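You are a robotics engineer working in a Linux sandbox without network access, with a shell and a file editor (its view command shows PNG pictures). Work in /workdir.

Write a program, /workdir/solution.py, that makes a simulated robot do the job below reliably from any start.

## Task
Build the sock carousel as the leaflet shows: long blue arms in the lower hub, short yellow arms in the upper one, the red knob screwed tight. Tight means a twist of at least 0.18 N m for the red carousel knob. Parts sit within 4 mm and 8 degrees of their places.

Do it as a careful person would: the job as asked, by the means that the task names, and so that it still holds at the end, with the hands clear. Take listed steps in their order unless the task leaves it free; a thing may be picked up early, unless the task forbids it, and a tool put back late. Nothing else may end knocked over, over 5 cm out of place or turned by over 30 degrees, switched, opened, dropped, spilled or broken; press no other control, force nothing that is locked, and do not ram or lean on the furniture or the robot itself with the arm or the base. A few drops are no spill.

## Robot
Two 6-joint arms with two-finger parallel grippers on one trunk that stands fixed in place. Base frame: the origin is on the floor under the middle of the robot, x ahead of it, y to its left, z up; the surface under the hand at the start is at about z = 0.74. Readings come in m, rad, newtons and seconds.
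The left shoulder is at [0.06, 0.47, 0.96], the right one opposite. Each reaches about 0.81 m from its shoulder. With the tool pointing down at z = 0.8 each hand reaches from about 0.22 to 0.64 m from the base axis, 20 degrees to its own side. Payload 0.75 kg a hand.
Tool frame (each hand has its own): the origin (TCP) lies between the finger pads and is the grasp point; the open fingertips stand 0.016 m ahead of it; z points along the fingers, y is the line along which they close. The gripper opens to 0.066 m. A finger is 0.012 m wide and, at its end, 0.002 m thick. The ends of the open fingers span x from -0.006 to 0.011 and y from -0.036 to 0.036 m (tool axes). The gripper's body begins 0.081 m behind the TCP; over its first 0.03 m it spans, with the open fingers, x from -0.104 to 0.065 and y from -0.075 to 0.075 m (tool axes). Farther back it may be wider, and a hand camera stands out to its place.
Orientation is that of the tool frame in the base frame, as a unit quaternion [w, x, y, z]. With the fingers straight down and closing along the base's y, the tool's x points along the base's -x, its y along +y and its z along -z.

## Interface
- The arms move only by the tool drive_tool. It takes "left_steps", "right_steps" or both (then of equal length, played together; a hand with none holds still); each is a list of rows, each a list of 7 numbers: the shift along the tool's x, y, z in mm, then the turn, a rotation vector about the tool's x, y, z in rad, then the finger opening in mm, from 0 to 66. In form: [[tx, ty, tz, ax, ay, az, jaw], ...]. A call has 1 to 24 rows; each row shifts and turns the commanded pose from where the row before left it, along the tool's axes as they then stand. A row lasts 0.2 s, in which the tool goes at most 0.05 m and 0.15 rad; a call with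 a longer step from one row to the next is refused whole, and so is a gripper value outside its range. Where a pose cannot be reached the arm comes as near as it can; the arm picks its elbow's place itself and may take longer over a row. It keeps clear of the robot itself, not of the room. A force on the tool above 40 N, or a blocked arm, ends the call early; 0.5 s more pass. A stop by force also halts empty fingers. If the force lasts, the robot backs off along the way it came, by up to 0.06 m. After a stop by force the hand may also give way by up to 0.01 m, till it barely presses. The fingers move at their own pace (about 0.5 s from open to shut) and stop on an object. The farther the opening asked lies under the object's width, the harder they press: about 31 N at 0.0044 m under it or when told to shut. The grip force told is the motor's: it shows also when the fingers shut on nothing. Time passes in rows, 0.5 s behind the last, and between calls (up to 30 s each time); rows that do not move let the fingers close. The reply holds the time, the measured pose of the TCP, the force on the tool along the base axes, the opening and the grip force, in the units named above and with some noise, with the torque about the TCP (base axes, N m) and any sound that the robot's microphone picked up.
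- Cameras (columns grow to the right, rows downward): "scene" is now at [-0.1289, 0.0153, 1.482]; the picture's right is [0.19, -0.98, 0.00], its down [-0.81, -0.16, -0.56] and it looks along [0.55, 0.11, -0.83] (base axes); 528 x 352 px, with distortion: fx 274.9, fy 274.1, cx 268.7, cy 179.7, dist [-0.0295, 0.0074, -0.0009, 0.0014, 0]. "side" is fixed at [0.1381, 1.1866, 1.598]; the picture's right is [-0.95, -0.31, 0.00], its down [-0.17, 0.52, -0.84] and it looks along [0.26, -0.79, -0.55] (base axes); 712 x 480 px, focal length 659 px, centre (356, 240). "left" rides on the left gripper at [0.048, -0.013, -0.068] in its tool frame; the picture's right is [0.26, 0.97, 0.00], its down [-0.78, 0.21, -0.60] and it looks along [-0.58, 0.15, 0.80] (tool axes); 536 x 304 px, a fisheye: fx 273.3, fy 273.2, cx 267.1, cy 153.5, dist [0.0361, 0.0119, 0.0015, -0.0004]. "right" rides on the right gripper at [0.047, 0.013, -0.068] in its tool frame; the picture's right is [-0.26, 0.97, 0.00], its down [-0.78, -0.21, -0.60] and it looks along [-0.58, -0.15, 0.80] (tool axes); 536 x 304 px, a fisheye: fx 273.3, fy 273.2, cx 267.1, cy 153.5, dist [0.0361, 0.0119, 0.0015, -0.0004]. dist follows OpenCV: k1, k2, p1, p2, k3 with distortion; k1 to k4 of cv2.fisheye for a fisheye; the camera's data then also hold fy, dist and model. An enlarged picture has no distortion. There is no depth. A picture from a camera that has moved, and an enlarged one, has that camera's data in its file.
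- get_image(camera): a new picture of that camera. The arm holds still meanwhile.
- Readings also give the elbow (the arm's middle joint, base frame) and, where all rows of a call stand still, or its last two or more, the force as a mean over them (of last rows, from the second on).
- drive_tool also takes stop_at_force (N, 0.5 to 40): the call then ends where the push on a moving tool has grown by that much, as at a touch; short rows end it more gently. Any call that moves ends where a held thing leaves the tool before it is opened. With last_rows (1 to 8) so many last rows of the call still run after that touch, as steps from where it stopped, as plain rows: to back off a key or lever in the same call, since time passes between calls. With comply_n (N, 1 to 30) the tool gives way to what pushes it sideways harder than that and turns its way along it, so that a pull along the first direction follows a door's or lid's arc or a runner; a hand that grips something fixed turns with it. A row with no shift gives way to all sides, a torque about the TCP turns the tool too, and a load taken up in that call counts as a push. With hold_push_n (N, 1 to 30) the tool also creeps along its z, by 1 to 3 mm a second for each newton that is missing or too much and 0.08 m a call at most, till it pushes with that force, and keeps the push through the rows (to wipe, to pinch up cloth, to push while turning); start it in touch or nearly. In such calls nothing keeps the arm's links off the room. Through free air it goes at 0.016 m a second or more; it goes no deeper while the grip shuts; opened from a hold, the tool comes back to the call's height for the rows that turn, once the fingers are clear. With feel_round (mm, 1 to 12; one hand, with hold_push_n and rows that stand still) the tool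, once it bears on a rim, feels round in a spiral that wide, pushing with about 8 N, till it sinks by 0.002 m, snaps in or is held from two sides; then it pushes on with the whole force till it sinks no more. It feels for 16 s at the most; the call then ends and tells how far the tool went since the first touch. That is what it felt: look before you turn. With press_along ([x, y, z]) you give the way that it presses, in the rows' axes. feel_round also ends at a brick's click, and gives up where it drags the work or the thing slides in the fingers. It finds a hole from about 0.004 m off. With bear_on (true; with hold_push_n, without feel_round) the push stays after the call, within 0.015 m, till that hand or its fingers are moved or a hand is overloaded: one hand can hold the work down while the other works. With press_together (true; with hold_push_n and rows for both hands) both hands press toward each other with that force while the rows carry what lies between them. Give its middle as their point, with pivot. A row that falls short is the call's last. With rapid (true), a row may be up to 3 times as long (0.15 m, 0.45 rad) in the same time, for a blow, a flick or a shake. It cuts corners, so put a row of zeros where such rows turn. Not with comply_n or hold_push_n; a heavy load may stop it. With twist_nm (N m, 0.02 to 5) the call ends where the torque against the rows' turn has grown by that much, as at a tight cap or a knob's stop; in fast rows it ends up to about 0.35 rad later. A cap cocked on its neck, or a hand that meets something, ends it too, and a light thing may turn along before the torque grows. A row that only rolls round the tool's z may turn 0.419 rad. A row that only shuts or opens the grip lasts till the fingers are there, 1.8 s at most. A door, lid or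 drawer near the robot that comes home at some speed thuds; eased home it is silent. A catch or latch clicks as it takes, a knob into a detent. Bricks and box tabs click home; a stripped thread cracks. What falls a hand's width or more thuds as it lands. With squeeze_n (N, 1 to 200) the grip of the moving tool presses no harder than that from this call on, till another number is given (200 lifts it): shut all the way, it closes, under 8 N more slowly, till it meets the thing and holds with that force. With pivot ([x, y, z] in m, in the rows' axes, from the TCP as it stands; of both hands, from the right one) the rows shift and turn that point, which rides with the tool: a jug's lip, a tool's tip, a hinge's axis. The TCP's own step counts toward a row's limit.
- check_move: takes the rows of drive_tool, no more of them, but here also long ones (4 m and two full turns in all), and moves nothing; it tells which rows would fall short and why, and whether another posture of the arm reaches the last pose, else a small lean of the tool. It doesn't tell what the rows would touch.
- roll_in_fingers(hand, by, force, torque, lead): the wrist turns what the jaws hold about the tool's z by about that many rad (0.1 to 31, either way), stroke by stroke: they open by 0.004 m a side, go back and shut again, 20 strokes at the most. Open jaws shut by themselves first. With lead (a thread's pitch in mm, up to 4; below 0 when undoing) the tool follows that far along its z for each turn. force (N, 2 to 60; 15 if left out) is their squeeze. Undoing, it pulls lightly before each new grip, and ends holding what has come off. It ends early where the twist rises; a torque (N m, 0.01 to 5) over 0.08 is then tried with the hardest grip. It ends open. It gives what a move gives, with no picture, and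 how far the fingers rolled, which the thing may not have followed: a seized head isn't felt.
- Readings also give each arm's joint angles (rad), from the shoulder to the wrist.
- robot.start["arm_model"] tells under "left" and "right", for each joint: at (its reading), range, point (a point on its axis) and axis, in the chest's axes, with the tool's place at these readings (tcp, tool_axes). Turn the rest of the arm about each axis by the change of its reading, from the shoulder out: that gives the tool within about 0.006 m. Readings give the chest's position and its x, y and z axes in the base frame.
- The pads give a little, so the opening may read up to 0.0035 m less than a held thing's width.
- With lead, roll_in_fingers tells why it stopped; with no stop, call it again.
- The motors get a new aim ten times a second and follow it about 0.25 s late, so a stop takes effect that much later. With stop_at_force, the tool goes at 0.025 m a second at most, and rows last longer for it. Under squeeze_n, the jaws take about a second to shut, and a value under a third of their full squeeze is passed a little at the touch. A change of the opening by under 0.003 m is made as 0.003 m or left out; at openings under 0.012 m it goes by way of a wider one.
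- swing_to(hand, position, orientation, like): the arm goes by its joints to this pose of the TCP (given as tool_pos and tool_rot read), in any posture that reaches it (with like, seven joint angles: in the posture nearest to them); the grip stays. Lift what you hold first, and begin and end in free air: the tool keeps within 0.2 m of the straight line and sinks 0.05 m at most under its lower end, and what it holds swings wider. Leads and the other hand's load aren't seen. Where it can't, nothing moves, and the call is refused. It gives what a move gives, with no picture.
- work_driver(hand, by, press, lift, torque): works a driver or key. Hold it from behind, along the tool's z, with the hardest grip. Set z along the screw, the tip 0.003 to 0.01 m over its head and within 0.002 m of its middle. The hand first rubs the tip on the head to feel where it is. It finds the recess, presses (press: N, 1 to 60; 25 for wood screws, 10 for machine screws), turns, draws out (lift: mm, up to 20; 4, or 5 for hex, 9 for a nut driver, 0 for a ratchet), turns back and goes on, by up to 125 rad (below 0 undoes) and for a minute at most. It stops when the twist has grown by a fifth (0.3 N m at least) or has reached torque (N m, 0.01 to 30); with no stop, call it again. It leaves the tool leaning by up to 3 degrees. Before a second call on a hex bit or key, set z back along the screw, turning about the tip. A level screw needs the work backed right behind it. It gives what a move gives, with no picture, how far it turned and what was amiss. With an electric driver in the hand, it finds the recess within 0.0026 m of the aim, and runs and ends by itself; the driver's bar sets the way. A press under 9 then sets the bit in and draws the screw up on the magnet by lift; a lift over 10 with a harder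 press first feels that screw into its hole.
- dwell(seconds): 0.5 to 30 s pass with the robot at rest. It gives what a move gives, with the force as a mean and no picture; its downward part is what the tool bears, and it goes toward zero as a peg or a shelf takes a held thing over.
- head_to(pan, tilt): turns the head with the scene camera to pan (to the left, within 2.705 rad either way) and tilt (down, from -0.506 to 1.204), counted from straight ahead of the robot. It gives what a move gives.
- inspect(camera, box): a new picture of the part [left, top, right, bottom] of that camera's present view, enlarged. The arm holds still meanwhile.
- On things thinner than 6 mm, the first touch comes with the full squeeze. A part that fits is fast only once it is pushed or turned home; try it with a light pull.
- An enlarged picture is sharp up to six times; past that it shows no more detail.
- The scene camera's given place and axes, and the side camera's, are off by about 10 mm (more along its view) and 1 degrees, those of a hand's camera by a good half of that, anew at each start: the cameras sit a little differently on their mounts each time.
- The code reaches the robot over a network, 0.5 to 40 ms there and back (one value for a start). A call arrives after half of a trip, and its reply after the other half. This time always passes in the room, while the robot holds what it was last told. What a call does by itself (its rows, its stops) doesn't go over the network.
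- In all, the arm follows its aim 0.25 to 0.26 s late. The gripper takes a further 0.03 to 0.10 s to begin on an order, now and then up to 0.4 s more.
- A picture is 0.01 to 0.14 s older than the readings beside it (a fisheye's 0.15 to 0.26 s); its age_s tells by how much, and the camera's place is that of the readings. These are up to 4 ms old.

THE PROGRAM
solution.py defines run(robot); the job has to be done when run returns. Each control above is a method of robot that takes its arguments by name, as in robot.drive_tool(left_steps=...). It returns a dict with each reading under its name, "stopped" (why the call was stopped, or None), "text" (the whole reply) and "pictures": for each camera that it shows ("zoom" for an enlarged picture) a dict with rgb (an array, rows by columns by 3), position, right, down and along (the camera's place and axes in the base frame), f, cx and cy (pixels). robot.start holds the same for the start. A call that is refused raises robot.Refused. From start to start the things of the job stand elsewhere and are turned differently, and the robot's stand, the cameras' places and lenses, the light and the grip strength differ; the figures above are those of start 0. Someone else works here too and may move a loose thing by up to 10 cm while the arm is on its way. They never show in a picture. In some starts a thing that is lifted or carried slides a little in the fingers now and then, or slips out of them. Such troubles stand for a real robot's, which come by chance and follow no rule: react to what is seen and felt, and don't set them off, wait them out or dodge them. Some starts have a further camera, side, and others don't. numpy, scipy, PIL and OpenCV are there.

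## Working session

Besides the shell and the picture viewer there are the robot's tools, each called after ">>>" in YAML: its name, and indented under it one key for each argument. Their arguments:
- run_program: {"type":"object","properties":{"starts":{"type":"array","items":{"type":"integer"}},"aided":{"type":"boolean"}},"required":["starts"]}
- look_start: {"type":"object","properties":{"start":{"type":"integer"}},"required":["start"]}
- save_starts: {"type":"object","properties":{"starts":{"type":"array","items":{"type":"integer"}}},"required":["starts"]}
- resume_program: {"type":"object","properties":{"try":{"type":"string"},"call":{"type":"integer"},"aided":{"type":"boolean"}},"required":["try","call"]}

Start 0 reads:
time: 0.0
left_tool_pos: [0.2776, 0.0843, 1.0654]
left_tool_rot: [-0.003, 0.002, 1.0, 0.005]
left_contact_force: [-0.1, -0.8, -0.5]
left_wrist_torque: [-0.01, -0.01, 0.02]
left_width: 0.066
left_grasp_force: 0.1
left_joint angles: [1.058, 0.307, 0.0, 1.138, 0.0, 1.709, 1.054]
left_elbow: [0.133, 0.3411, 1.2279]
right_tool_pos: [0.3697, -0.1961, 1.0354]
right_tool_rot: [-0.004, 0.0, 1.0, -0.004]
right_contact_force: [0.0, 0.2, -0.2]
right_wrist_torque: [-0.01, -0.02, 0.02]
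right_width: 0.066
right_grasp_force: 0.0
right_joint angles: [0.724, 0.194, 0.0, 1.401, 0.0, 1.559, 0.724]
right_elbow: [0.1471, -0.3929, 1.243]
chest position: [0.0001, 0.0001, 0.9599]
chest axes: [[1.0, -0.0004, 0.0], [0.0004, 1.0, 0.0], [0.0, 0.0, 1.0]]
head pan, tilt: [0.194, 0.976]
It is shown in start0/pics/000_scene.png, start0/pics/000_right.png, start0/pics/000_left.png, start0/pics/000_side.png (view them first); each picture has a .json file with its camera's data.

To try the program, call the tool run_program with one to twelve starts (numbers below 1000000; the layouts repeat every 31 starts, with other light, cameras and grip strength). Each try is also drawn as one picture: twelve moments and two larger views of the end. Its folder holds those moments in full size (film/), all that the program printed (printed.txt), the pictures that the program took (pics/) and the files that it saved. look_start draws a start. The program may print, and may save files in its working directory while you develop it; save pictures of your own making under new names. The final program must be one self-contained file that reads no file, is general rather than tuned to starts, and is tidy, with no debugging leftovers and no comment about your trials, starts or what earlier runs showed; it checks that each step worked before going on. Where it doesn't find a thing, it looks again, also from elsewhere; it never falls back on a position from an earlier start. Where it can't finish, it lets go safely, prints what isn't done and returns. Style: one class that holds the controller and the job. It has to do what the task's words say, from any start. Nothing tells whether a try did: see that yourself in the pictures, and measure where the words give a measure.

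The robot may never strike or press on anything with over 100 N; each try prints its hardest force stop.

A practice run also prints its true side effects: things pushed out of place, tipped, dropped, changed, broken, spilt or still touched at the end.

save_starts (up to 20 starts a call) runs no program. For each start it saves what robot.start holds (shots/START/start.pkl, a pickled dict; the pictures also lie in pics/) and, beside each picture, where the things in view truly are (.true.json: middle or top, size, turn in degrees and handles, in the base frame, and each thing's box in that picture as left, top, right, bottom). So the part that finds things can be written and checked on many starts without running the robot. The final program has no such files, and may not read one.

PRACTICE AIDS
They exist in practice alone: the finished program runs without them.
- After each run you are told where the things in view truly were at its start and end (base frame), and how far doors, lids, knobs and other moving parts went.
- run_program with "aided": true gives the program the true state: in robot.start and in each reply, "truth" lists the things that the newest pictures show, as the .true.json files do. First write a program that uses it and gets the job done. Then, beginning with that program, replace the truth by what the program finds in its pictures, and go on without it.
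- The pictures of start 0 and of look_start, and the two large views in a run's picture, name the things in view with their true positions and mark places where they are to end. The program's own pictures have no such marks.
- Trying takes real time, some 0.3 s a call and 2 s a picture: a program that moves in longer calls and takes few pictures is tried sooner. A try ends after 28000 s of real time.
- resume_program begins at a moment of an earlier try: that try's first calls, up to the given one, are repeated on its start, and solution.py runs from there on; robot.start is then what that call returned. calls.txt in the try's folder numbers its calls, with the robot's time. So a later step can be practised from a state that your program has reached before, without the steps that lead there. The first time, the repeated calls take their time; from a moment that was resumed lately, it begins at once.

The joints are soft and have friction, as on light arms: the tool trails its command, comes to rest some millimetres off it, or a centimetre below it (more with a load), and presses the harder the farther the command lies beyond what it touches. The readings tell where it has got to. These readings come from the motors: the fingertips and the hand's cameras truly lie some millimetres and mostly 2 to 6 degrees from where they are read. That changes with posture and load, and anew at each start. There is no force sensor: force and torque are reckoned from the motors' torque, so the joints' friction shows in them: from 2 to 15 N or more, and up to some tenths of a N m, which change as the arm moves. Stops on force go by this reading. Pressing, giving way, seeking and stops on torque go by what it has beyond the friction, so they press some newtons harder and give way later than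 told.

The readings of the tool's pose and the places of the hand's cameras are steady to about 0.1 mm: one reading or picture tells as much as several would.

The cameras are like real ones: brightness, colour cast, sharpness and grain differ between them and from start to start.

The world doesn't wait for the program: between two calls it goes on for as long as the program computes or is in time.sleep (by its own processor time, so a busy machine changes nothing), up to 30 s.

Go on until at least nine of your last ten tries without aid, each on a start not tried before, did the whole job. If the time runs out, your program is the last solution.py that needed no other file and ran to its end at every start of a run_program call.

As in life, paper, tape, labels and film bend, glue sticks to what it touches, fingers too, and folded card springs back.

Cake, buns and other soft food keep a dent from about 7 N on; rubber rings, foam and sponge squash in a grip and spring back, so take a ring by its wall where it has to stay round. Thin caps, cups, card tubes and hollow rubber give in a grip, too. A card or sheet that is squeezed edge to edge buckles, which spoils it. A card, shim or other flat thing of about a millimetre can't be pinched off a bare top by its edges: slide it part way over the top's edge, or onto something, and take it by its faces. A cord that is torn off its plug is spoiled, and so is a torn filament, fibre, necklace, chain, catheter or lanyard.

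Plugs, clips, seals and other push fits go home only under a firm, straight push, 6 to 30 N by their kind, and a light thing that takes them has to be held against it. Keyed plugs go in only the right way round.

```bash
cd /workdir; ls -laR . | head -60; for f in start0/pics/*.json; do echo $f; cat $f; echo; done; nproc; free -g; python3 -V; python3 -c "import cv2, scipy, numpy; print(cv2.__version__, scipy.__version__, numpy.__version__)"
```

```text
.:
total 16
drwxr-xr-x  4 agent agent 4096 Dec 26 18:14 .
drwxr-xr-x 22 root  root  4096 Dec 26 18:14 ..
drwxr-xr-x  2 agent agent 4096 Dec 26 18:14 pics
drwxr-xr-x  3 agent agent 4096 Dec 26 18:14 start0

./pics:
total 8
drwxr-xr-x 2 agent agent 4096 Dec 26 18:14 .
drwxr-xr-x 4 agent agent 4096 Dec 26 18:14 ..

./start0:
total 12
drwxr-xr-x 3 agent agent 4096 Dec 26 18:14 .
drwxr-xr-x 4 agent agent 4096 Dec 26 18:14 ..
drwxr-xr-x 2 agent agent 4096 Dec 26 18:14 pics

./start0/pics:
total 1340
drwxr-xr-x 2 agent agent   4096 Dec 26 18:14 .
drwxr-xr-x 3 agent agent   4096 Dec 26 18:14 ..
-rw-r--r-- 1 agent agent    271 Jan  1  1970 000_left.json
-rw-r--r-- 1 agent agent 228075 Jan  1  1970 000_left.png
-rw-r--r-- 1 agent agent    276 Jan  1  1970 000_right.json
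-rw-r--r-- 1 agent agent 228945 Jan  1  1970 000_right.png
-rw-r--r-- 1 agent agent    277 Jan  1  1970 000_scene.json
-rw-r--r-- 1 agent agent 293274 Jan  1  1970 000_scene.png
-rw-r--r-- 1 agent agent    196 Jan  1  1970 000_side.json
-rw-r--r-- 1 agent agent 592281 Jan  1  1970 000_side.png
start0/pics/000_left.json
{"position": [0.2306, 0.0698, 1.1336], "right": [-0.253, 0.9674, 0.014], "down": [0.7797, 0.1952, 0.595], "along": [0.5728, 0.1614, -0.8036], "f": 273.3, "cx": 267.1, "cy": 153.5, "fy": 273.2, "dist": [0.0361, 0.0119, 0.0015, -0.0004], "model": "fisheye", "age_s": 0.225}
start0/pics/000_right.json
{"position": [0.3226, -0.1833, 1.1037], "right": [0.2566, 0.9664, -0.0096], "down": [0.781, -0.2016, 0.5911], "along": [0.5693, -0.1591, -0.8066], "f": 273.3, "cx": 267.1, "cy": 153.5, "fy": 273.2, "dist": [0.0361, 0.0119, 0.0015, -0.0004], "model": "fisheye", "age_s": 0.205}
start0/pics/000_scene.json
{"position": [-0.1289, 0.0153, 1.482], "right": [0.1917, -0.9814, 0.0], "down": [-0.8125, -0.1587, -0.5609], "along": [0.5505, 0.1075, -0.8279], "f": 274.9, "cx": 268.7, "cy": 179.7, "fy": 274.1, "dist": [-0.0295, 0.0074, -0.0009, 0.0014, 0], "model": "radial", "age_s": 0.104}
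start0/pics/000_side.json
{"position": [0.1381, 1.1866, 1.598], "right": [-0.9504, -0.3111, 0.0], "down": [-0.1708, 0.5219, -0.8357], "along": [0.26, -0.7943, -0.5492], "f": 659.4, "cx": 356.0, "cy": 240.0, "age_s": 0.102}
2
               total        used        free      shared  buff/cache   available
Mem:               3           0           3           0           0           3
Swap:              0           0           0
Python 3.13.15
4.12.0 1.16.1 2.3.5
```

View /workdir/start0/pics/000_scene.png

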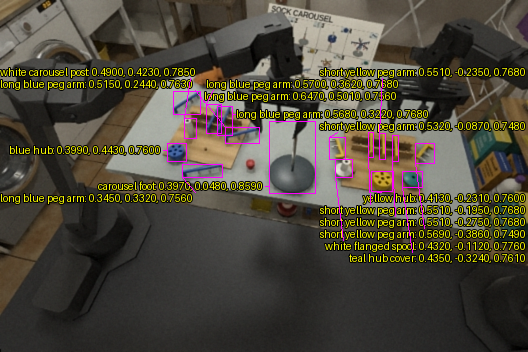

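View /workdir/start0/pics/000_side.png

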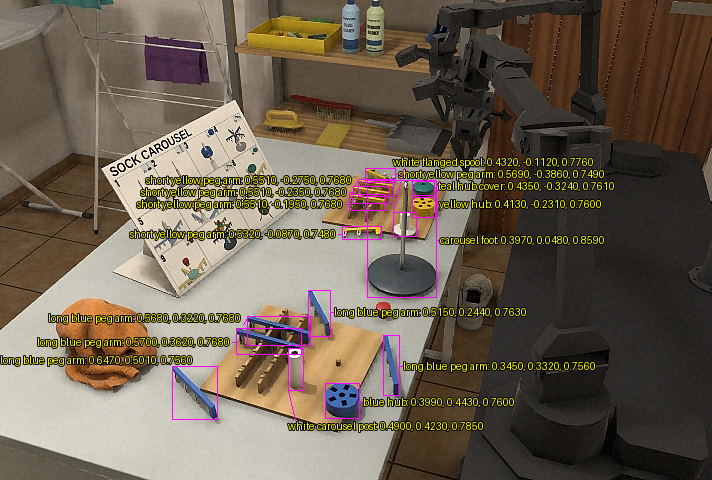

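View /workdir/start0/pics/000_left.png

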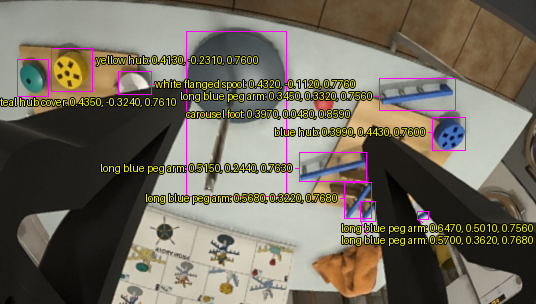

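View /workdir/start0/pics/000_right.png

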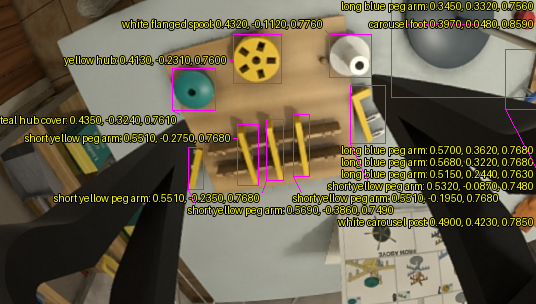

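>>> save_starts:
  starts: [0,1,2,3,4,5,6,7,8,9,10,11,12,13,14,15,16,17,18,19]

```text
shots/0: start.pkl, pics/000_scene.true.json, pics/000_right.true.json, pics/000_left.true.json, pics/000_side.true.json
shots/1: start.pkl, pics/000_scene.true.json, pics/000_right.true.json, pics/000_left.true.json, pics/000_side.true.json
shots/2: start.pkl, pics/000_scene.true.json, pics/000_right.true.json, pics/000_left.true.json, pics/000_side.true.json
shots/3: start.pkl, pics/000_scene.true.json, pics/000_right.true.json, pics/000_left.true.json, pics/000_side.true.json
shots/4: start.pkl, pics/000_scene.true.json, pics/000_right.true.json, pics/000_left.true.json, pics/000_side.true.json
shots/5: start.pkl, pics/000_scene.true.json, pics/000_right.true.json, pics/000_left.true.json, pics/000_side.true.json
shots/6: start.pkl, pics/000_scene.true.json, pics/000_right.true.json, pics/000_left.true.json, pics/000_side.true.json
shots/7: start.pkl, pics/000_scene.true.json, pics/000_right.true.json, pics/000_left.true.json, pics/000_side.true.json
shots/8: start.pkl, pics/000_scene.true.json, pics/000_right.true.json, pics/000_left.true.json, pics/000_side.true.json
shots/9: start.pkl, pics/000_scene.true.json, pics/000_right.true.json, pics/000_left.true.json, pics/000_side.true.json
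shots/10: start.pkl, pics/000_scene.true.json, pics/000_right.true.json, pics/000_left.true.json, pics/000_side.true.json
shots/11: start.pkl, pics/000_scene.true.json, pics/000_right.true.json, pics/000_left.true.json, pics/000_side.true.json
shots/12: start.pkl, pics/000_scene.true.json, pics/000_right.true.json, pics/000_left.true.json, pics/000_side.true.json
shots/13: start.pkl, pics/000_scene.true.json, pics/000_right.true.json, pics/000_left.true.json, pics/000_side.true.json
shots/14: start.pkl, pics/000_scene.true.json, pics/000_right.true.json, pics/000_left.true.json, pics/000_side.true.json
shots/15: start.pkl, pics/000_scene.true.json, pics/000_right.true.json, pics/000_left.true.json, pics/000_side.true.json
shots/16: start.pkl, pics/000_scene.true.json, pics/000_right.true.json, pics/000_left.true.json, pics/000_side.true.json
shots/17: start.pkl, pics/000_scene.true.json, pics/000_right.true.json, pics/000_left.true.json, pics/000_side.true.json
shots/18: start.pkl, pics/000_scene.true.json, pics/000_right.true.json, pics/000_left.true.json, pics/000_side.true.json
shots/19: start.pkl, pics/000_scene.true.json, pics/000_right.true.json, pics/000_left.true.json, pics/000_side.true.json
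```

>>> save_starts:
  starts: [20,21,22,23,24,25,26,27,28,29,30]

```text
shots/20: start.pkl, pics/000_scene.true.json, pics/000_right.true.json, pics/000_left.true.json, pics/000_side.true.json
shots/21: start.pkl, pics/000_scene.true.json, pics/000_right.true.json, pics/000_left.true.json, pics/000_side.true.json
shots/22: start.pkl, pics/000_scene.true.json, pics/000_right.true.json, pics/000_left.true.json, pics/000_side.true.json
shots/23: start.pkl, pics/000_scene.true.json, pics/000_right.true.json, pics/000_left.true.json, pics/000_side.true.json
shots/24: start.pkl, pics/000_scene.true.json, pics/000_right.true.json, pics/000_left.true.json, pics/000_side.true.json
shots/25: start.pkl, pics/000_scene.true.json, pics/000_right.true.json, pics/000_left.true.json, pics/000_side.true.json
shots/26: start.pkl, pics/000_scene.true.json, pics/000_right.true.json, pics/000_left.true.json, pics/000_side.true.json
shots/27: start.pkl, pics/000_scene.true.json, pics/000_right.true.json, pics/000_left.true.json, pics/000_side.true.json
shots/28: start.pkl, pics/000_scene.true.json, pics/000_right.true.json, pics/000_left.true.json, pics/000_side.true.json
shots/29: start.pkl, pics/000_scene.true.json, pics/000_right.true.json, pics/000_left.true.json, pics/000_side.true.json
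shots/30: start.pkl, pics/000_scene.true.json, pics/000_right.true.json, pics/000_left.true.json, pics/000_side.true.json
```

```bash
cd /workdir; ls shots/0 shots/0/pics; cat shots/0/pics/000_side.true.json; echo; cat shots/0/pics/000_scene.true.json; python3 - <<'E'
import pickle, numpy as np
d=pickle.load(open('shots/0/start.pkl','rb'))
for k,v in d.items():
    if k=='pictures':
        for c,p in v.items(): print(c,{a:(b.shape if a=='rgb' else b) for a,b in p.items()})
    else: print(k,repr(v))
E
```

```text
shots/0:
pics
start.pkl

shots/0/pics:
000_left.json
000_left.png
000_left.true.json
000_right.json
000_right.png
000_right.true.json
000_scene.json
000_scene.png
000_scene.true.json
000_side.json
000_side.png
000_side.true.json
{"time_s": 0.0, "things": [{"name": "carousel foot", "centre": [0.397, 0.048, 0.859], "size": [0.15, 0.15, 0.238], "yaw": -35.0, "tilt": 0, "foot_top_z": [0.74, 0.978], "box": [367, 180, 436, 297]}, {"name": "blue hub", "centre": [0.399, 0.443, 0.76], "size": [0.058, 0.057, 0.024], "yaw": 121.0, "tilt": 0, "foot_top_z": [0.748, 0.772], "box": [325, 383, 359, 418]}, {"name": "long blue peg arm", "centre": [0.647, 0.501, 0.756], "size": [0.128, 0.008, 0.032], "yaw": -29.0, "tilt": 0, "foot_top_z": [0.74, 0.772], "box": [172, 366, 217, 419]}, {"name": "long blue peg arm", "centre": [0.345, 0.332, 0.756], "size": [0.128, 0.008, 0.032], "yaw": -66.0, "tilt": 0, "foot_top_z": [0.74, 0.772], "box": [383, 335, 399, 395]}, {"name": "long blue peg arm", "centre": [0.57, 0.362, 0.768], "size": [0.128, 0.008, 0.032], "yaw": -3.0, "tilt": 0, "foot_top_z": [0.752, 0.784], "box": [236, 328, 301, 354]}, {"name": "long blue peg arm", "centre": [0.568, 0.322, 0.768], "size": [0.128, 0.008, 0.032], "yaw": -3.0, "tilt": 0, "foot_top_z": [0.752, 0.784], "box":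 [247, 316, 310, 345]}, {"name": "long blue peg arm", "centre": [0.515, 0.244, 0.763], "size": [0.128, 0.008, 0.032], "yaw": -54.0, "tilt": 7, "foot_top_z": [0.74, 0.786], "box": [308, 290, 330, 336]}, {"name": "yellow hub", "centre": [0.413, -0.231, 0.76], "size": [0.058, 0.057, 0.024], "yaw": 77.0, "tilt": 0, "foot_top_z": [0.748, 0.772], "box": [412, 197, 435, 217]}, {"name": "short yellow peg arm", "centre": [0.532, -0.087, 0.748], "size": [0.094, 0.008, 0.032], "yaw": 16.0, "tilt": 88, "foot_top_z": [0.739, 0.758], "box": [342, 226, 381, 239]}, {"name": "short yellow peg arm", "centre": [0.551, -0.195, 0.768], "size": [0.094, 0.008, 0.032], "yaw": 0.0, "tilt": 0, "foot_top_z": [0.752, 0.784], "box": [349, 194, 385, 210]}, {"name": "short yellow peg arm", "centre": [0.551, -0.235, 0.768], "size": [0.094, 0.008, 0.032], "yaw": 0.0, "tilt": 0, "foot_top_z": [0.752, 0.784], "box": [353, 186, 389, 203]}, {"name": "short yellow peg arm", "centre": [0.551, -0.275, 0.768], "size": [0.094, 0.008, 0.032], "yaw": 0.0, "tilt": 0, "foot_top_z": [0.752, 0.784], "box": [358, 179, 393, 196]}, {"name": "short yellow peg arm", "centre": [0.569, -0.386, 0.749], "size": [0.094, 0.008, 0.032], "yaw": 149.0, "tilt": 83, "foot_top_z": [0.739, 0.758], "box": [365, 168, 395, 182]}, {"name": "white carousel post", "centre": [0.49, 0.423, 0.785], "size": [0.024, 0.023, 0.075], "yaw": 88.0, "tilt": 0, "foot_top_z": [0.748, 0.823], "box": [288, 348, 303, 390]}, {"name": "white flanged spool", "centre": [0.432, -0.112, 0.776], "size": [0.054, 0.051, 0.056], "yaw": -34.0, "tilt": 0, "foot_top_z": [0.748, 0.804], "box": [393, 212, 416, 236]}, {"name": "teal hub cover", "centre": [0.435, -0.324, 0.761], "size": [0.056, 0.053, 0.026], "yaw": -90.0, "tilt": 0, "foot_top_z": [0.748, 0.774], "box": [412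, 181, 434, 195]}]}
{"time_s": 0.0, "things": [{"name": "carousel foot", "centre": [0.397, 0.048, 0.859], "size": [0.15, 0.15, 0.238], "yaw": -35.0, "tilt": 0, "foot_top_z": [0.74, 0.978], "box": [269, 121, 315, 193]}, {"name": "blue hub", "centre": [0.399, 0.443, 0.76], "size": [0.058, 0.057, 0.024], "yaw": 121.0, "tilt": 0, "foot_top_z": [0.748, 0.772], "box": [167, 143, 186, 161]}, {"name": "long blue peg arm", "centre": [0.647, 0.501, 0.756], "size": [0.128, 0.008, 0.032], "yaw": -29.0, "tilt": 0, "foot_top_z": [0.74, 0.772], "box": [173, 91, 200, 114]}, {"name": "long blue peg arm", "centre": [0.345, 0.332, 0.756], "size": [0.128, 0.008, 0.032], "yaw": -66.0, "tilt": 0, "foot_top_z": [0.74, 0.772], "box": [182, 164, 222, 177]}, {"name": "long blue peg arm", "centre": [0.57, 0.362, 0.768], "size": [0.128, 0.008, 0.032], "yaw": -3.0, "tilt": 0, "foot_top_z": [0.752, 0.784], "box": [206, 104, 221, 133]}, {"name": "long blue peg arm", "centre": [0.568, 0.322, 0.768], "size": [0.128, 0.008, 0.032], "yaw": -3.0, "tilt": 0, "foot_top_z": [0.752, 0.784], "box": [217, 106, 232, 135]}, {"name": "long blue peg arm", "centre": [0.515, 0.244, 0.763], "size": [0.128, 0.008, 0.032], "yaw": -54.0, "tilt": 7, "foot_top_z": [0.74, 0.786], "box": [225, 127, 259, 143]}, {"name": "yellow hub", "centre": [0.413, -0.231, 0.76], "size": [0.058, 0.057, 0.024], "yaw": 77.0, "tilt": 0, "foot_top_z": [0.748, 0.772], "box": [371, 171, 392, 191]}, {"name": "short yellow peg arm", "centre": [0.532, -0.087, 0.748], "size": [0.094, 0.008, 0.032], "yaw": 16.0, "tilt": 88, "foot_top_z": [0.739, 0.758], "box": [329, 137, 345, 159]}, {"name": "short yellow peg arm", "centre": [0.551, -0.195, 0.768], "size": [0.094, 0.008, 0.032], "yaw": 0.0, "tilt": 0, "foot_top_z": [0.752, 0.784], "box": [368, 132, 373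, 157]}, {"name": "short yellow peg arm", "centre": [0.551, -0.235, 0.768], "size": [0.094, 0.008, 0.032], "yaw": 0.0, "tilt": 0, "foot_top_z": [0.752, 0.784], "box": [379, 133, 385, 159]}, {"name": "short yellow peg arm", "centre": [0.551, -0.275, 0.768], "size": [0.094, 0.008, 0.032], "yaw": 0.0, "tilt": 0, "foot_top_z": [0.752, 0.784], "box": [392, 135, 398, 161]}, {"name": "short yellow peg arm", "centre": [0.569, -0.386, 0.749], "size": [0.094, 0.008, 0.032], "yaw": 149.0, "tilt": 83, "foot_top_z": [0.739, 0.758], "box": [415, 143, 434, 163]}, {"name": "white carousel post", "centre": [0.49, 0.423, 0.785], "size": [0.024, 0.023, 0.075], "yaw": 88.0, "tilt": 0, "foot_top_z": [0.748, 0.823], "box": [184, 118, 196, 138]}, {"name": "white flanged spool", "centre": [0.432, -0.112, 0.776], "size": [0.054, 0.051, 0.056], "yaw": -34.0, "tilt": 0, "foot_top_z": [0.748, 0.804], "box": [335, 159, 352, 177]}, {"name": "teal hub cover", "centre": [0.435, -0.324, 0.761], "size": [0.056, 0.053, 0.026], "yaw": -90.0, "tilt": 0, "foot_top_z": [0.748, 0.774], "box": [402, 171, 422, 187]}]}stopped None
text 'time: 0.0\nleft_tool_pos: [0.2776, 0.0843, 1.0654]\nleft_tool_rot: [-0.003, 0.002, 1.0, 0.005]\nleft_contact_force: [-0.1, -0.8, -0.5]\nleft_wrist_torque: [-0.01, -0.01, 0.02]\nleft_width: 0.066\nleft_grasp_force: 0.1\nleft_joint angles: [1.058, 0.307, 0.0, 1.138, 0.0, 1.709, 1.054]\nleft_elbow: [0.133, 0.3411, 1.2279]\nright_tool_pos: [0.3697, -0.1961, 1.0354]\nright_tool_rot: [-0.004, 0.0, 1.0, -0.004]\nright_contact_force: [0.0, 0.2, -0.2]\nright_wrist_torque: [-0.01, -0.02, 0.02]\nright_width: 0.066\nright_grasp_force: 0.0\nright_joint angles: [0.724, 0.194, 0.0, 1.401, 0.0, 1.559, 0.724]\nright_elbow: [0.1471, -0.3929, 1.243]\nchest position: [0.0001, 0.0001, 0.9599]\nchest axes: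 [[1.0, -0.0004, 0.0], [0.0004, 1.0, 0.0], [0.0, 0.0, 1.0]]\nhead pan, tilt: [0.194, 0.976]'
time 0.0
left_tool_pos [0.2776, 0.0843, 1.0654]
left_tool_rot [-0.003, 0.002, 1.0, 0.005]
left_contact_force [-0.1, -0.8, -0.5]
left_wrist_torque [-0.01, -0.01, 0.02]
left_width 0.066
left_grasp_force 0.1
left_joint angles [1.058, 0.307, 0.0, 1.138, 0.0, 1.709, 1.054]
left_elbow [0.133, 0.3411, 1.2279]
right_tool_pos [0.3697, -0.1961, 1.0354]
right_tool_rot [-0.004, 0.0, 1.0, -0.004]
right_contact_force [0.0, 0.2, -0.2]
right_wrist_torque [-0.01, -0.02, 0.02]
right_width 0.066
right_grasp_force 0.0
right_joint angles [0.724, 0.194, 0.0, 1.401, 0.0, 1.559, 0.724]
right_elbow [0.1471, -0.3929, 1.243]
chest position [0.0001, 0.0001, 0.9599]
chest axes [[1.0, -0.0004, 0.0], [0.0004, 1.0, 0.0], [0.0, 0.0, 1.0]]
head pan, tilt [0.194, 0.976]
scene {'position': array([-0.1289,  0.0153,  1.482 ]), 'right': array([ 0.1917, -0.9814,  0.    ]), 'down': array([-0.8125, -0.1587, -0.5609]), 'along': array([ 0.5505,  0.1075, -0.8279]), 'f': 274.9, 'cx': 268.7, 'cy': 179.7, 'fy': 274.1, 'dist': array([-0.0295,  0.0074, -0.0009,  0.0014,  0.    ]), 'model': 'radial', 'age_s': 0.104, 'rgb': (352, 528, 3)}
right {'position': array([ 0.3226, -0.1833,  1.1037]), 'right': array([ 0.2566,  0.9664, -0.0096]), 'down': array([ 0.781 , -0.2016,  0.5911]), 'along': array([ 0.5693, -0.1591, -0.8066]), 'f': 273.3, 'cx': 267.1, 'cy': 153.5, 'fy': 273.2, 'dist': array([ 0.0361,  0.0119,  0.0015, -0.0004]), 'model': 'fisheye', 'age_s': 0.205, 'rgb': (304, 536, 3)}
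left {'position': array([0.2306, 0.0698, 1.1336]), 'right': array([-0.253 ,  0.9674,  0.014 ]), 'down': array([0.7797, 0.1952, 0.595 ]), 'along': array([ 0.5728,  0.1614, -0.8036]), 'f': 273.3, 'cx': 267.1, 'cy': 153.5, 'fy': 273.2, 'dist': array([ 0.0361,  0.0119,  0.0015, -0.0004]), 'model': 'fisheye', 'age_s': 0.225, 'rgb': (304, 536, 3)}
side {'position': array([0.1381, 1.1866, 1.598 ]), 'right': array([-0.9504, -0.3111,  0.    ]), 'down': array([-0.1708,  0.5219, -0.8357]), 'along': array([ 0.26  , -0.7943, -0.5492]), 'f': 659.4, 'cx': 356.0, 'cy': 240.0, 'age_s': 0.102, 'rgb': (480, 712, 3)}
arm_model {'left': {'at': [1.05715, 0.30753, 0.0, 1.13813, 0.00017, 1.70868, 1.054], 'range': [[-3.05433, 3.05433], [-1.81514, 1.22173], [0.0, 0.0], [0.03491, 3.10669], [-3.05433, 3.05433], [-1.8326, 2.19911], [-3.05433, 3.05433]], 'point': [[0.06, 0.47, -0.048], [0.06, 0.47, 0.0], [0.06, 0.47, 0.0], [0.1325, 0.3415, 0.2679], [0.23, 0.1686, 0.2929], [0.2787, 0.0822, 0.3053], [0.2781, 0.0834, 0.2006]], 'axis': [[0.0, 0.0, -1.0], [0.871, 0.4913, 0.0], [0.0, 0.0, 0.0], [0.871, 0.4913, 0.0], [-0.4875, 0.8642, -0.1248], [0.871, 0.4913, -0.0002], [0.0064, -0.011, 0.9999]], 'slides': [False, False, False, False, False, False, False], 'tcp': [0.2775, 0.0844, 0.1056], 'tool_axes': [[-1.0, 0.0023, 0.0057], [0.0024, 0.9999, 0.0109], [-0.0057, 0.0109, -0.9999]]}, 'right': {'at': [0.72449, 0.19408, 0.0, 1.4022, -0.00035, 1.5591, 0.72414], 'range': [[-3.05433, 3.05433], [-1.81514, 1.22173], [0.0, 0.0], [0.03491, 3.10669], [-3.05433, 3.05433], [-1.8326, 2.19911], [-3.05433, 3.05433]], 'point': [[0.06, -0.47, -0.0481], [0.06, -0.47, 0.0], [0.06, -0.47, 0.0], [0.1471, -0.3929, 0.2829], [0.2968, -0.2604, 0.2778], [0.3717, -0.1942, 0.2753], [0.3706, -0.1952, 0.1705]], 'axis': [[0.0, 0.0, 1.0], [-0.6627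, 0.7488, 0.0], [0.0, 0.0, 0.0], [-0.6627, 0.7488, 0.0], [0.7486, 0.6625, -0.0254], [-0.6628, 0.7488, -0.0004], [-0.01, -0.0093, -0.9999]], 'slides': [False, False, False, False, False, False, False], 'tcp': [0.3697, -0.196, 0.0755], 'tool_axes': [[-1.0, 0.0005, 0.0092], [0.0004, 1.0, -0.0093], [-0.0092, -0.0093, -0.9999]]}}
```

```bash
cd /workdir; python3 - <<'E'
import pickle, numpy as np, json, glob, cv2, os
os.makedirs('v',exist_ok=True)
for s in range(31):
    d=pickle.load(open(f'shots/{s}/start.pkl','rb'))
    th={}
    for f in glob.glob(f'shots/{s}/pics/*.true.json'):
        for t in json.load(open(f))['things']:
            th[(t['name'],tuple(t['centre']))]=t
    print('START',s,list(d['pictures']),d['left_tool_pos'],d['right_tool_pos'],d['chest position'],d['head pan, tilt'])
    if s<8:
      for k in sorted(th):
        t=th[k]; print('   ',t['name'],t['centre'],t['size'],t['yaw'],t['tilt'],t['foot_top_z'],{a:b for a,b in t.items() if a not in('name','centre','size','yaw','tilt','foot_top_z','box')})
ims=[]
for s in range(6):
    d=pickle.load(open(f'shots/{s}/start.pkl','rb'))
    ims.append(d['pictures']['side']['rgb'][...,::-1])
cv2.imwrite('v/a.png',np.vstack([np.hstack(ims[0:2]),np.hstack(ims[2:4]),np.hstack(ims[4:6])]))
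E
```

```text
START 0 ['scene', 'right', 'left', 'side'] [0.2776, 0.0843, 1.0654] [0.3697, -0.1961, 1.0354] [0.0001, 0.0001, 0.9599] [0.194, 0.976]
    blue hub [0.399, 0.443, 0.76] [0.058, 0.057, 0.024] 121.0 0 [0.748, 0.772] {}
    carousel foot [0.397, 0.048, 0.859] [0.15, 0.15, 0.238] -35.0 0 [0.74, 0.978] {}
    long blue peg arm [0.345, 0.332, 0.756] [0.128, 0.008, 0.032] -66.0 0 [0.74, 0.772] {}
    long blue peg arm [0.515, 0.244, 0.763] [0.128, 0.008, 0.032] -54.0 7 [0.74, 0.786] {}
    long blue peg arm [0.568, 0.322, 0.768] [0.128, 0.008, 0.032] -3.0 0 [0.752, 0.784] {}
    long blue peg arm [0.57, 0.362, 0.768] [0.128, 0.008, 0.032] -3.0 0 [0.752, 0.784] {}
    long blue peg arm [0.647, 0.501, 0.756] [0.128, 0.008, 0.032] -29.0 0 [0.74, 0.772] {}
    short yellow peg arm [0.532, -0.087, 0.748] [0.094, 0.008, 0.032] 16.0 88 [0.739, 0.758] {}
    short yellow peg arm [0.551, -0.275, 0.768] [0.094, 0.008, 0.032] 0.0 0 [0.752, 0.784] {}
    short yellow peg arm [0.551, -0.235, 0.768] [0.094, 0.008, 0.032] 0.0 0 [0.752, 0.784] {}
    short yellow peg arm [0.551, -0.195, 0.768] [0.094, 0.008, 0.032] 0.0 0 [0.752, 0.784] {}
    short yellow peg arm [0.569, -0.386, 0.749] [0.094, 0.008, 0.032] 149.0 83 [0.739, 0.758] {}
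    teal hub cover [0.435, -0.324, 0.761] [0.056, 0.053, 0.026] -90.0 0 [0.748, 0.774] {}
    white carousel post [0.49, 0.423, 0.785] [0.024, 0.023, 0.075] 88.0 0 [0.748, 0.823] {}
    white flanged spool [0.432, -0.112, 0.776] [0.054, 0.051, 0.056] -34.0 0 [0.748, 0.804] {}
    yellow hub [0.413, -0.231, 0.76] [0.058, 0.057, 0.024] 77.0 0 [0.748, 0.772] {}
START 1 ['scene', 'right', 'left', 'side'] [0.3185, 0.1562, 1.0621] [0.3784, -0.178, 0.9966] [0.0001, -0.0002, 0.9599] [0.157, 0.71]
    blue hub [0.461, 0.443, 0.76] [0.058, 0.057, 0.024] -173.0 0 [0.748, 0.772] {}
    carousel foot [0.512, 0.087, 0.859] [0.15, 0.15, 0.238] 96.0 0 [0.74, 0.978] {}
    long blue peg arm [0.401, 0.284, 0.756] [0.128, 0.008, 0.032] 72.0 0 [0.74, 0.772] {}
    long blue peg arm [0.493, 0.333, 0.764] [0.128, 0.008, 0.032] -133.0 0 [0.748, 0.78] {}
    long blue peg arm [0.618, 0.335, 0.768] [0.128, 0.008, 0.032] 0.0 0 [0.752, 0.784] {}
    long blue peg arm [0.618, 0.415, 0.768] [0.128, 0.008, 0.032] 0.0 0 [0.752, 0.784] {}
    long blue peg arm [0.632, 0.536, 0.744] [0.128, 0.008, 0.032] -6.0 90 [0.74, 0.748] {}
    short yellow peg arm [0.42, -0.275, 0.749] [0.094, 0.008, 0.032] -89.0 108 [0.74, 0.758] {}
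    short yellow peg arm [0.601, -0.386, 0.749] [0.094, 0.008, 0.032] 128.0 86 [0.74, 0.758] {}
    short yellow peg arm [0.601, -0.275, 0.768] [0.094, 0.008, 0.032] 0.0 0 [0.752, 0.784] {}
    short yellow peg arm [0.601, -0.235, 0.768] [0.094, 0.008, 0.032] 0.0 0 [0.752, 0.784] {}
    short yellow peg arm [0.601, -0.155, 0.768] [0.094, 0.008, 0.032] 0.0 0 [0.752, 0.784] {}
    teal hub cover [0.504, -0.331, 0.761] [0.056, 0.053, 0.026] -160.0 0 [0.748, 0.774] {}
    white carousel post [0.392, 0.381, 0.777] [0.024, 0.023, 0.075] -164.0 0 [0.74, 0.815] {}
    white flanged spool [0.385, -0.191, 0.768] [0.054, 0.051, 0.056] -126.0 0 [0.74, 0.796] {}
    yellow hub [0.485, -0.235, 0.76] [0.058, 0.057, 0.024] -90.0 0 [0.748, 0.772] {}
START 2 ['scene', 'right', 'left', 'side'] [0.3315, 0.1261, 1.0409] [0.3047, -0.1804, 1.0664] [0.0001, 0.0001, 0.9599] [0.194, 0.805]
    blue hub [0.361, 0.418, 0.757] [0.058, 0.057, 0.024] 67.0 10 [0.738, 0.775] {}
    carousel foot [0.487, -0.034, 0.859] [0.15, 0.15, 0.238] 88.0 0 [0.74, 0.978] {}
    long blue peg arm [0.554, 0.457, 0.759] [0.128, 0.008, 0.032] 170.0 3 [0.74, 0.778] {}
    long blue peg arm [0.568, 0.285, 0.768] [0.128, 0.008, 0.032] 0.0 0 [0.752, 0.784] {}
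    long blue peg arm [0.568, 0.325, 0.768] [0.128, 0.008, 0.032] 0.0 0 [0.752, 0.784] {}
    long blue peg arm [0.568, 0.365, 0.768] [0.128, 0.008, 0.032] 0.0 0 [0.752, 0.784] {}
    long blue peg arm [0.572, 0.205, 0.763] [0.128, 0.008, 0.032] -139.0 7 [0.74, 0.786] {}
    short yellow peg arm [0.556, -0.206, 0.768] [0.094, 0.008, 0.032] 3.0 0 [0.752, 0.784] {}
    short yellow peg arm [0.559, -0.246, 0.768] [0.094, 0.008, 0.032] 3.0 0 [0.752, 0.784] {}
    short yellow peg arm [0.561, -0.286, 0.768] [0.094, 0.008, 0.032] 3.0 0 [0.752, 0.784] {}
    short yellow peg arm [0.563, -0.326, 0.768] [0.094, 0.008, 0.032] 3.0 0 [0.752, 0.784] {}
    short yellow peg arm [0.565, -0.366, 0.768] [0.094, 0.008, 0.032] 3.0 0 [0.752, 0.784] {}
    teal hub cover [0.446, -0.365, 0.761] [0.056, 0.053, 0.026] 86.0 0 [0.748, 0.774] {}
    white carousel post [0.336, 0.315, 0.777] [0.024, 0.023, 0.075] 128.0 0 [0.74, 0.815] {}
    white flanged spool [0.352, -0.161, 0.768] [0.054, 0.051, 0.056] -35.0 0 [0.74, 0.796] {}
    yellow hub [0.445, -0.292, 0.76] [0.058, 0.057, 0.024] -87.0 0 [0.748, 0.772] {}
START 3 ['scene', 'right', 'left', 'side'] [0.3843, 0.1646, 0.9618] [0.369, -0.1972, 1.025] [0.0001, -0.0001, 0.9599] [0.066, 0.86]
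    blue hub [0.443, 0.526, 0.758] [0.058, 0.057, 0.024] -95.0 12 [0.737, 0.778] {}
    carousel foot [0.528, 0.114, 0.859] [0.15, 0.15, 0.238] 55.0 0 [0.74, 0.978] {}
    long blue peg arm [0.428, 0.376, 0.759] [0.128, 0.008, 0.032] -116.0 3 [0.74, 0.778] {}
    long blue peg arm [0.578, 0.274, 0.764] [0.128, 0.008, 0.032] 159.0 0 [0.748, 0.78] {}
    long blue peg arm [0.608, 0.522, 0.762] [0.128, 0.008, 0.032] -110.0 7 [0.738, 0.785] {}
    long blue peg arm [0.626, 0.338, 0.768] [0.128, 0.008, 0.032] -5.0 0 [0.752, 0.784] {}
    long blue peg arm [0.63, 0.378, 0.768] [0.128, 0.008, 0.032] -5.0 0 [0.752, 0.784] {}
    short yellow peg arm [0.432, -0.088, 0.748] [0.094, 0.008, 0.032] -92.0 105 [0.74, 0.756] {}
    short yellow peg arm [0.542, -0.318, 0.763] [0.094, 0.008, 0.032] 92.0 13 [0.738, 0.789] {}
    short yellow peg arm [0.577, -0.353, 0.75] [0.094, 0.008, 0.032] 46.0 95 [0.74, 0.76] {}
    short yellow peg arm [0.623, -0.212, 0.768] [0.094, 0.008, 0.032] 4.0 0 [0.752, 0.784] {}
    short yellow peg arm [0.626, -0.252, 0.768] [0.094, 0.008, 0.032] 4.0 0 [0.752, 0.784] {}
    teal hub cover [0.418, -0.327, 0.753] [0.056, 0.053, 0.026] -11.0 0 [0.74, 0.766] {}
    white carousel post [0.706, 0.482, 0.785] [0.024, 0.023, 0.075] 121.0 0 [0.748, 0.823] {}
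    white flanged spool [0.404, -0.241, 0.768] [0.054, 0.051, 0.056] -10.0 0 [0.74, 0.796] {}
    yellow hub [0.505, -0.2, 0.76] [0.058, 0.057, 0.024] 0.0 0 [0.748, 0.772] {}
START 4 ['scene', 'right', 'left', 'side'] [0.2736, 0.0964, 1.072] [0.3282, -0.1326, 1.0078] [-0.0, 0.0, 0.9602] [0.11, 0.892]
    blue hub [0.496, 0.521, 0.757] [0.058, 0.057, 0.024] -14.0 10 [0.739, 0.774] {}
    carousel foot [0.473, 0.079, 0.859] [0.15, 0.15, 0.238] 139.0 0 [0.74, 0.978] {}
    long blue peg arm [0.519, 0.308, 0.764] [0.128, 0.008, 0.032] -165.0 0 [0.748, 0.78] {}
    long blue peg arm [0.553, 0.446, 0.767] [0.128, 0.008, 0.032] 172.0 3 [0.748, 0.786] {}
    long blue peg arm [0.585, 0.191, 0.744] [0.128, 0.008, 0.032] -16.0 90 [0.74, 0.748] {}
    long blue peg arm [0.618, 0.415, 0.768] [0.128, 0.008, 0.032] 0.0 0 [0.752, 0.784] {}
    long blue peg arm [0.647, 0.52, 0.756] [0.128, 0.008, 0.032] -3.0 0 [0.74, 0.772] {}
    short yellow peg arm [0.545, -0.396, 0.749] [0.094, 0.008, 0.032] 93.0 90 [0.74, 0.758] {}
    short yellow peg arm [0.555, -0.267, 0.752] [0.094, 0.008, 0.032] 100.0 90 [0.748, 0.756] {}
    short yellow peg arm [0.555, -0.087, 0.749] [0.094, 0.008, 0.032] -101.0 90 [0.74, 0.758] {}
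    short yellow peg arm [0.583, -0.195, 0.768] [0.094, 0.008, 0.032] 8.0 0 [0.752, 0.784] {}
    short yellow peg arm [0.588, -0.235, 0.768] [0.094, 0.008, 0.032] 8.0 0 [0.752, 0.784] {}
    teal hub cover [0.417, -0.341, 0.756] [0.056, 0.053, 0.026] -50.0 24 [0.729, 0.784] {}
    white carousel post [0.393, 0.41, 0.777] [0.024, 0.023, 0.075] 53.0 0 [0.74, 0.815] {}
    white flanged spool [0.427, -0.174, 0.776] [0.054, 0.051, 0.056] 47.0 0 [0.748, 0.804] {}
    yellow hub [0.474, -0.251, 0.76] [0.058, 0.057, 0.024] -82.0 0 [0.748, 0.772] {}
START 5 ['scene', 'right', 'left', 'side'] [0.3264, 0.1359, 1.001] [0.3309, -0.1254, 0.9892] [-0.0, -0.0, 0.9602] [0.251, 0.901]
    blue hub [0.399, 0.357, 0.758] [0.058, 0.057, 0.024] -98.0 12 [0.739, 0.776] {}
    carousel foot [0.575, 0.078, 0.859] [0.15, 0.15, 0.238] -21.0 0 [0.74, 0.978] {}
    long blue peg arm [0.384, 0.475, 0.756] [0.128, 0.008, 0.032] -128.0 0 [0.74, 0.772] {}
    long blue peg arm [0.464, 0.246, 0.764] [0.128, 0.008, 0.032] -3.0 0 [0.748, 0.78] {}
    long blue peg arm [0.59, 0.269, 0.763] [0.128, 0.008, 0.032] -83.0 7 [0.74, 0.786] {}
    long blue peg arm [0.598, 0.385, 0.768] [0.128, 0.008, 0.032] 8.0 0 [0.752, 0.784] {}
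    long blue peg arm [0.624, 0.485, 0.765] [0.128, 0.008, 0.032] -172.0 5 [0.744, 0.787] {}
    short yellow peg arm [0.391, -0.227, 0.756] [0.094, 0.008, 0.032] -39.0 3 [0.738, 0.774] {}
    short yellow peg arm [0.601, -0.315, 0.768] [0.094, 0.008, 0.032] 0.0 0 [0.752, 0.784] {}
    short yellow peg arm [0.601, -0.275, 0.768] [0.094, 0.008, 0.032] 0.0 0 [0.752, 0.784] {}
    short yellow peg arm [0.601, -0.235, 0.768] [0.094, 0.008, 0.032] 0.0 0 [0.752, 0.784] {}
    short yellow peg arm [0.601, -0.195, 0.768] [0.094, 0.008, 0.032] 0.0 0 [0.752, 0.784] {}
    teal hub cover [0.494, -0.349, 0.761] [0.056, 0.053, 0.026] 35.0 0 [0.748, 0.774] {}
    white carousel post [0.474, 0.517, 0.777] [0.024, 0.023, 0.075] -12.0 0 [0.74, 0.815] {}
    white flanged spool [0.403, -0.126, 0.768] [0.054, 0.051, 0.056] 119.0 0 [0.74, 0.796] {}
    yellow hub [0.485, -0.235, 0.76] [0.058, 0.057, 0.024] -90.0 0 [0.748, 0.772] {}
START 6 ['scene', 'right', 'left', 'side'] [0.2726, 0.1006, 1.0772] [0.3839, -0.2517, 1.0237] [-0.0, 0.0001, 0.9602] [-0.047, 0.848]
    blue hub [0.421, 0.262, 0.758] [0.058, 0.057, 0.024] -8.0 13 [0.739, 0.777] {}
    carousel foot [0.482, 0.006, 0.859] [0.15, 0.15, 0.238] -40.0 0 [0.74, 0.978] {}
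    long blue peg arm [0.396, 0.417, 0.756] [0.128, 0.008, 0.032] 53.0 0 [0.74, 0.772] {}
    long blue peg arm [0.618, 0.245, 0.768] [0.128, 0.008, 0.032] 0.0 0 [0.752, 0.784] {}
    long blue peg arm [0.618, 0.285, 0.768] [0.128, 0.008, 0.032] 0.0 0 [0.752, 0.784] {}
    long blue peg arm [0.618, 0.325, 0.768] [0.128, 0.008, 0.032] 0.0 0 [0.752, 0.784] {}
    long blue peg arm [0.622, 0.462, 0.749] [0.128, 0.008, 0.032] 11.0 78 [0.739, 0.759] {}
    short yellow peg arm [0.589, -0.15, 0.75] [0.094, 0.008, 0.032] -162.0 100 [0.74, 0.76] {}
    short yellow peg arm [0.601, -0.365, 0.768] [0.094, 0.008, 0.032] 0.0 0 [0.752, 0.784] {}
    short yellow peg arm [0.601, -0.325, 0.768] [0.094, 0.008, 0.032] 0.0 0 [0.752, 0.784] {}
    short yellow peg arm [0.601, -0.285, 0.768] [0.094, 0.008, 0.032] 0.0 0 [0.752, 0.784] {}
    short yellow peg arm [0.601, -0.245, 0.768] [0.094, 0.008, 0.032] 0.0 0 [0.752, 0.784] {}
    teal hub cover [0.451, -0.402, 0.761] [0.056, 0.053, 0.026] 7.0 0 [0.748, 0.774] {}
    white carousel post [0.436, 0.332, 0.785] [0.024, 0.023, 0.075] 67.0 0 [0.748, 0.823] {}
    white flanged spool [0.406, -0.181, 0.768] [0.054, 0.051, 0.056] -74.0 0 [0.74, 0.796] {}
    yellow hub [0.51, -0.314, 0.76] [0.058, 0.057, 0.024] 84.0 0 [0.748, 0.772] {}
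START 7 ['scene', 'right', 'left', 'side'] [0.3221, 0.1482, 1.048] [0.3116, -0.1691, 1.0561] [0.0, 0.0, 0.9601] [-0.009, 0.843]
    blue hub [0.463, 0.47, 0.76] [0.058, 0.057, 0.024] 82.0 0 [0.748, 0.772] {}
    carousel foot [0.538, 0.075, 0.859] [0.15, 0.15, 0.238] -158.0 0 [0.74, 0.978] {}
    long blue peg arm [0.406, 0.265, 0.756] [0.128, 0.008, 0.032] -72.0 0 [0.74, 0.772] {}
    long blue peg arm [0.526, 0.255, 0.764] [0.128, 0.008, 0.032] -98.0 0 [0.748, 0.78] {}
    long blue peg arm [0.592, 0.4, 0.764] [0.128, 0.008, 0.032] -90.0 0 [0.748, 0.78] {}
    long blue peg arm [0.616, 0.274, 0.768] [0.128, 0.008, 0.032] 0.0 0 [0.752, 0.784] {}
    long blue peg arm [0.679, 0.523, 0.744] [0.128, 0.008, 0.032] -34.0 90 [0.74, 0.748] {}
    short yellow peg arm [0.44, -0.261, 0.751] [0.094, 0.008, 0.032] -11.0 90 [0.74, 0.763] {}
    short yellow peg arm [0.591, -0.351, 0.764] [0.094, 0.008, 0.032] -169.0 3 [0.746, 0.782] {}
    short yellow peg arm [0.6, -0.105, 0.752] [0.094, 0.008, 0.032] -5.0 90 [0.748, 0.756] {}
    short yellow peg arm [0.611, -0.311, 0.768] [0.094, 0.008, 0.032] -4.0 0 [0.752, 0.784] {}
    short yellow peg arm [0.617, -0.232, 0.768] [0.094, 0.008, 0.032] -4.0 0 [0.752, 0.784] {}
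    teal hub cover [0.488, -0.338, 0.761] [0.056, 0.053, 0.026] 63.0 0 [0.748, 0.774] {}
    white carousel post [0.549, 0.439, 0.785] [0.024, 0.023, 0.075] -9.0 0 [0.748, 0.823] {}
    white flanged spool [0.39, -0.184, 0.768] [0.054, 0.051, 0.056] -52.0 0 [0.74, 0.796] {}
    yellow hub [0.513, -0.212, 0.76] [0.058, 0.057, 0.024] 172.0 0 [0.748, 0.772] {}
START 8 ['scene', 'right', 'left', 'side'] [0.3387, 0.1045, 1.0246] [0.3211, -0.1486, 1.024] [0.0002, -0.0001, 0.9601] [0.005, 0.869]
START 9 ['scene', 'right', 'left', 'side'] [0.3653, 0.2034, 1.0412] [0.3398, -0.0996, 1.0425] [-0.0002, -0.0001, 0.9599] [0.0, 0.845]
START 10 ['scene', 'right', 'left', 'side'] [0.346, 0.076, 1.0418] [0.3422, -0.241, 1.0706] [0.0, -0.0, 0.96] [0.044, 0.836]
START 11 ['scene', 'right', 'left', 'side'] [0.3359, 0.1118, 0.9937] [0.3702, -0.1956, 1.0179] [0.0, -0.0001, 0.96] [0.155, 0.672]
START 12 ['scene', 'right', 'left', 'side'] [0.2698, 0.1077, 1.0624] [0.3212, -0.1483, 1.0219] [0.0001, -0.0002, 0.9599] [-0.028, 0.768]
START 13 ['scene', 'right', 'left', 'side'] [0.427, 0.249, 1.009] [0.2728, -0.0984, 1.0567] [-0.0001, -0.0, 0.96] [0.098, 0.77]
START 14 ['scene', 'right', 'left', 'side'] [0.3378, 0.106, 1.0025] [0.3522, -0.2255, 0.9891] [0.0, 0.0, 0.96] [0.124, 0.826]
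START 15 ['scene', 'right', 'left', 'side'] [0.3398, 0.1004, 1.042] [0.2962, -0.1947, 1.0934] [-0.0001, -0.0001, 0.9599] [0.023, 0.756]
START 16 ['scene', 'right', 'left', 'side'] [0.3346, 0.1171, 1.036] [0.3255, -0.1394, 1.0274] [-0.0, 0.0, 0.9601] [0.222, 0.981]
START 17 ['scene', 'right', 'left', 'side'] [0.3409, 0.0973, 1.0236] [0.3717, -0.1923, 1.0269] [0.0003, -0.0, 0.9601] [0.171, 0.738]
START 18 ['scene', 'right', 'left', 'side'] [0.327, 0.1365, 1.008] [0.3242, -0.1418, 0.9931] [0.0001, 0.0001, 0.9599] [0.276, 0.866]
START 19 ['scene', 'right', 'left', 'side'] [0.3234, 0.1447, 1.0403] [0.322, -0.1471, 1.0462] [0.0002, -0.0, 0.9599] [0.113, 0.806]
START 20 ['scene', 'right', 'left', 'side'] [0.3248, 0.1414, 1.0384] [0.261, -0.1267, 1.0782] [0.0001, 0.0001, 0.96] [-0.105, 0.906]
START 21 ['scene', 'right', 'left', 'side'] [0.3399, 0.0975, 1.0095] [0.3731, -0.2617, 1.0193] [-0.0001, 0.0002, 0.96] [-0.119, 0.756]
START 22 ['scene', 'right', 'left', 'side'] [0.3461, 0.0765, 0.9926] [0.3739, -0.2843, 0.9983] [-0.0001, -0.0001, 0.9601] [-0.183, 0.693]
START 23 ['scene', 'right', 'left', 'side'] [0.2755, 0.0916, 1.0783] [0.3316, -0.1247, 1.0392] [-0.0002, 0.0001, 0.9601] [-0.002, 0.822]
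START 24 ['scene', 'right', 'left', 'side'] [0.3465, 0.0727, 1.0189] [0.3531, -0.2251, 1.0755] [0.0, 0.0, 0.9601] [0.054, 0.808]
START 25 ['scene', 'right', 'left', 'side'] [0.2621, 0.125, 1.0841] [0.3744, -0.187, 1.0219] [-0.0, -0.0, 0.96] [0.195, 0.777]
START 26 ['scene', 'right', 'left', 'side'] [0.3326, 0.1235, 1.0505] [0.3355, -0.1132, 0.9835] [0.0001, 0.0001, 0.96] [0.211, 0.806]
START 27 ['scene', 'right', 'left', 'side'] [0.2639, 0.1215, 1.0738] [0.395, -0.2239, 1.0218] [-0.0, -0.0001, 0.96] [-0.037, 0.712]
START 28 ['scene', 'right', 'left', 'side'] [0.3802, 0.1741, 1.0034] [0.3369, -0.7068, 1.0473] [-0.0001, -0.0001, 0.9599] [0.295, 0.634]
START 29 ['scene', 'right', 'left', 'side'] [0.2623, 0.1245, 1.0832] [0.3294, -0.1297, 1.0169] [0.0001, -0.0, 0.9601] [-0.012, 0.911]
START 30 ['scene', 'right', 'left', 'side'] [0.2653, 0.1167, 1.0723] [0.3274, -0.1355, 1.0213] [0.0001, 0.0001, 0.9598] [0.017, 0.925]
```

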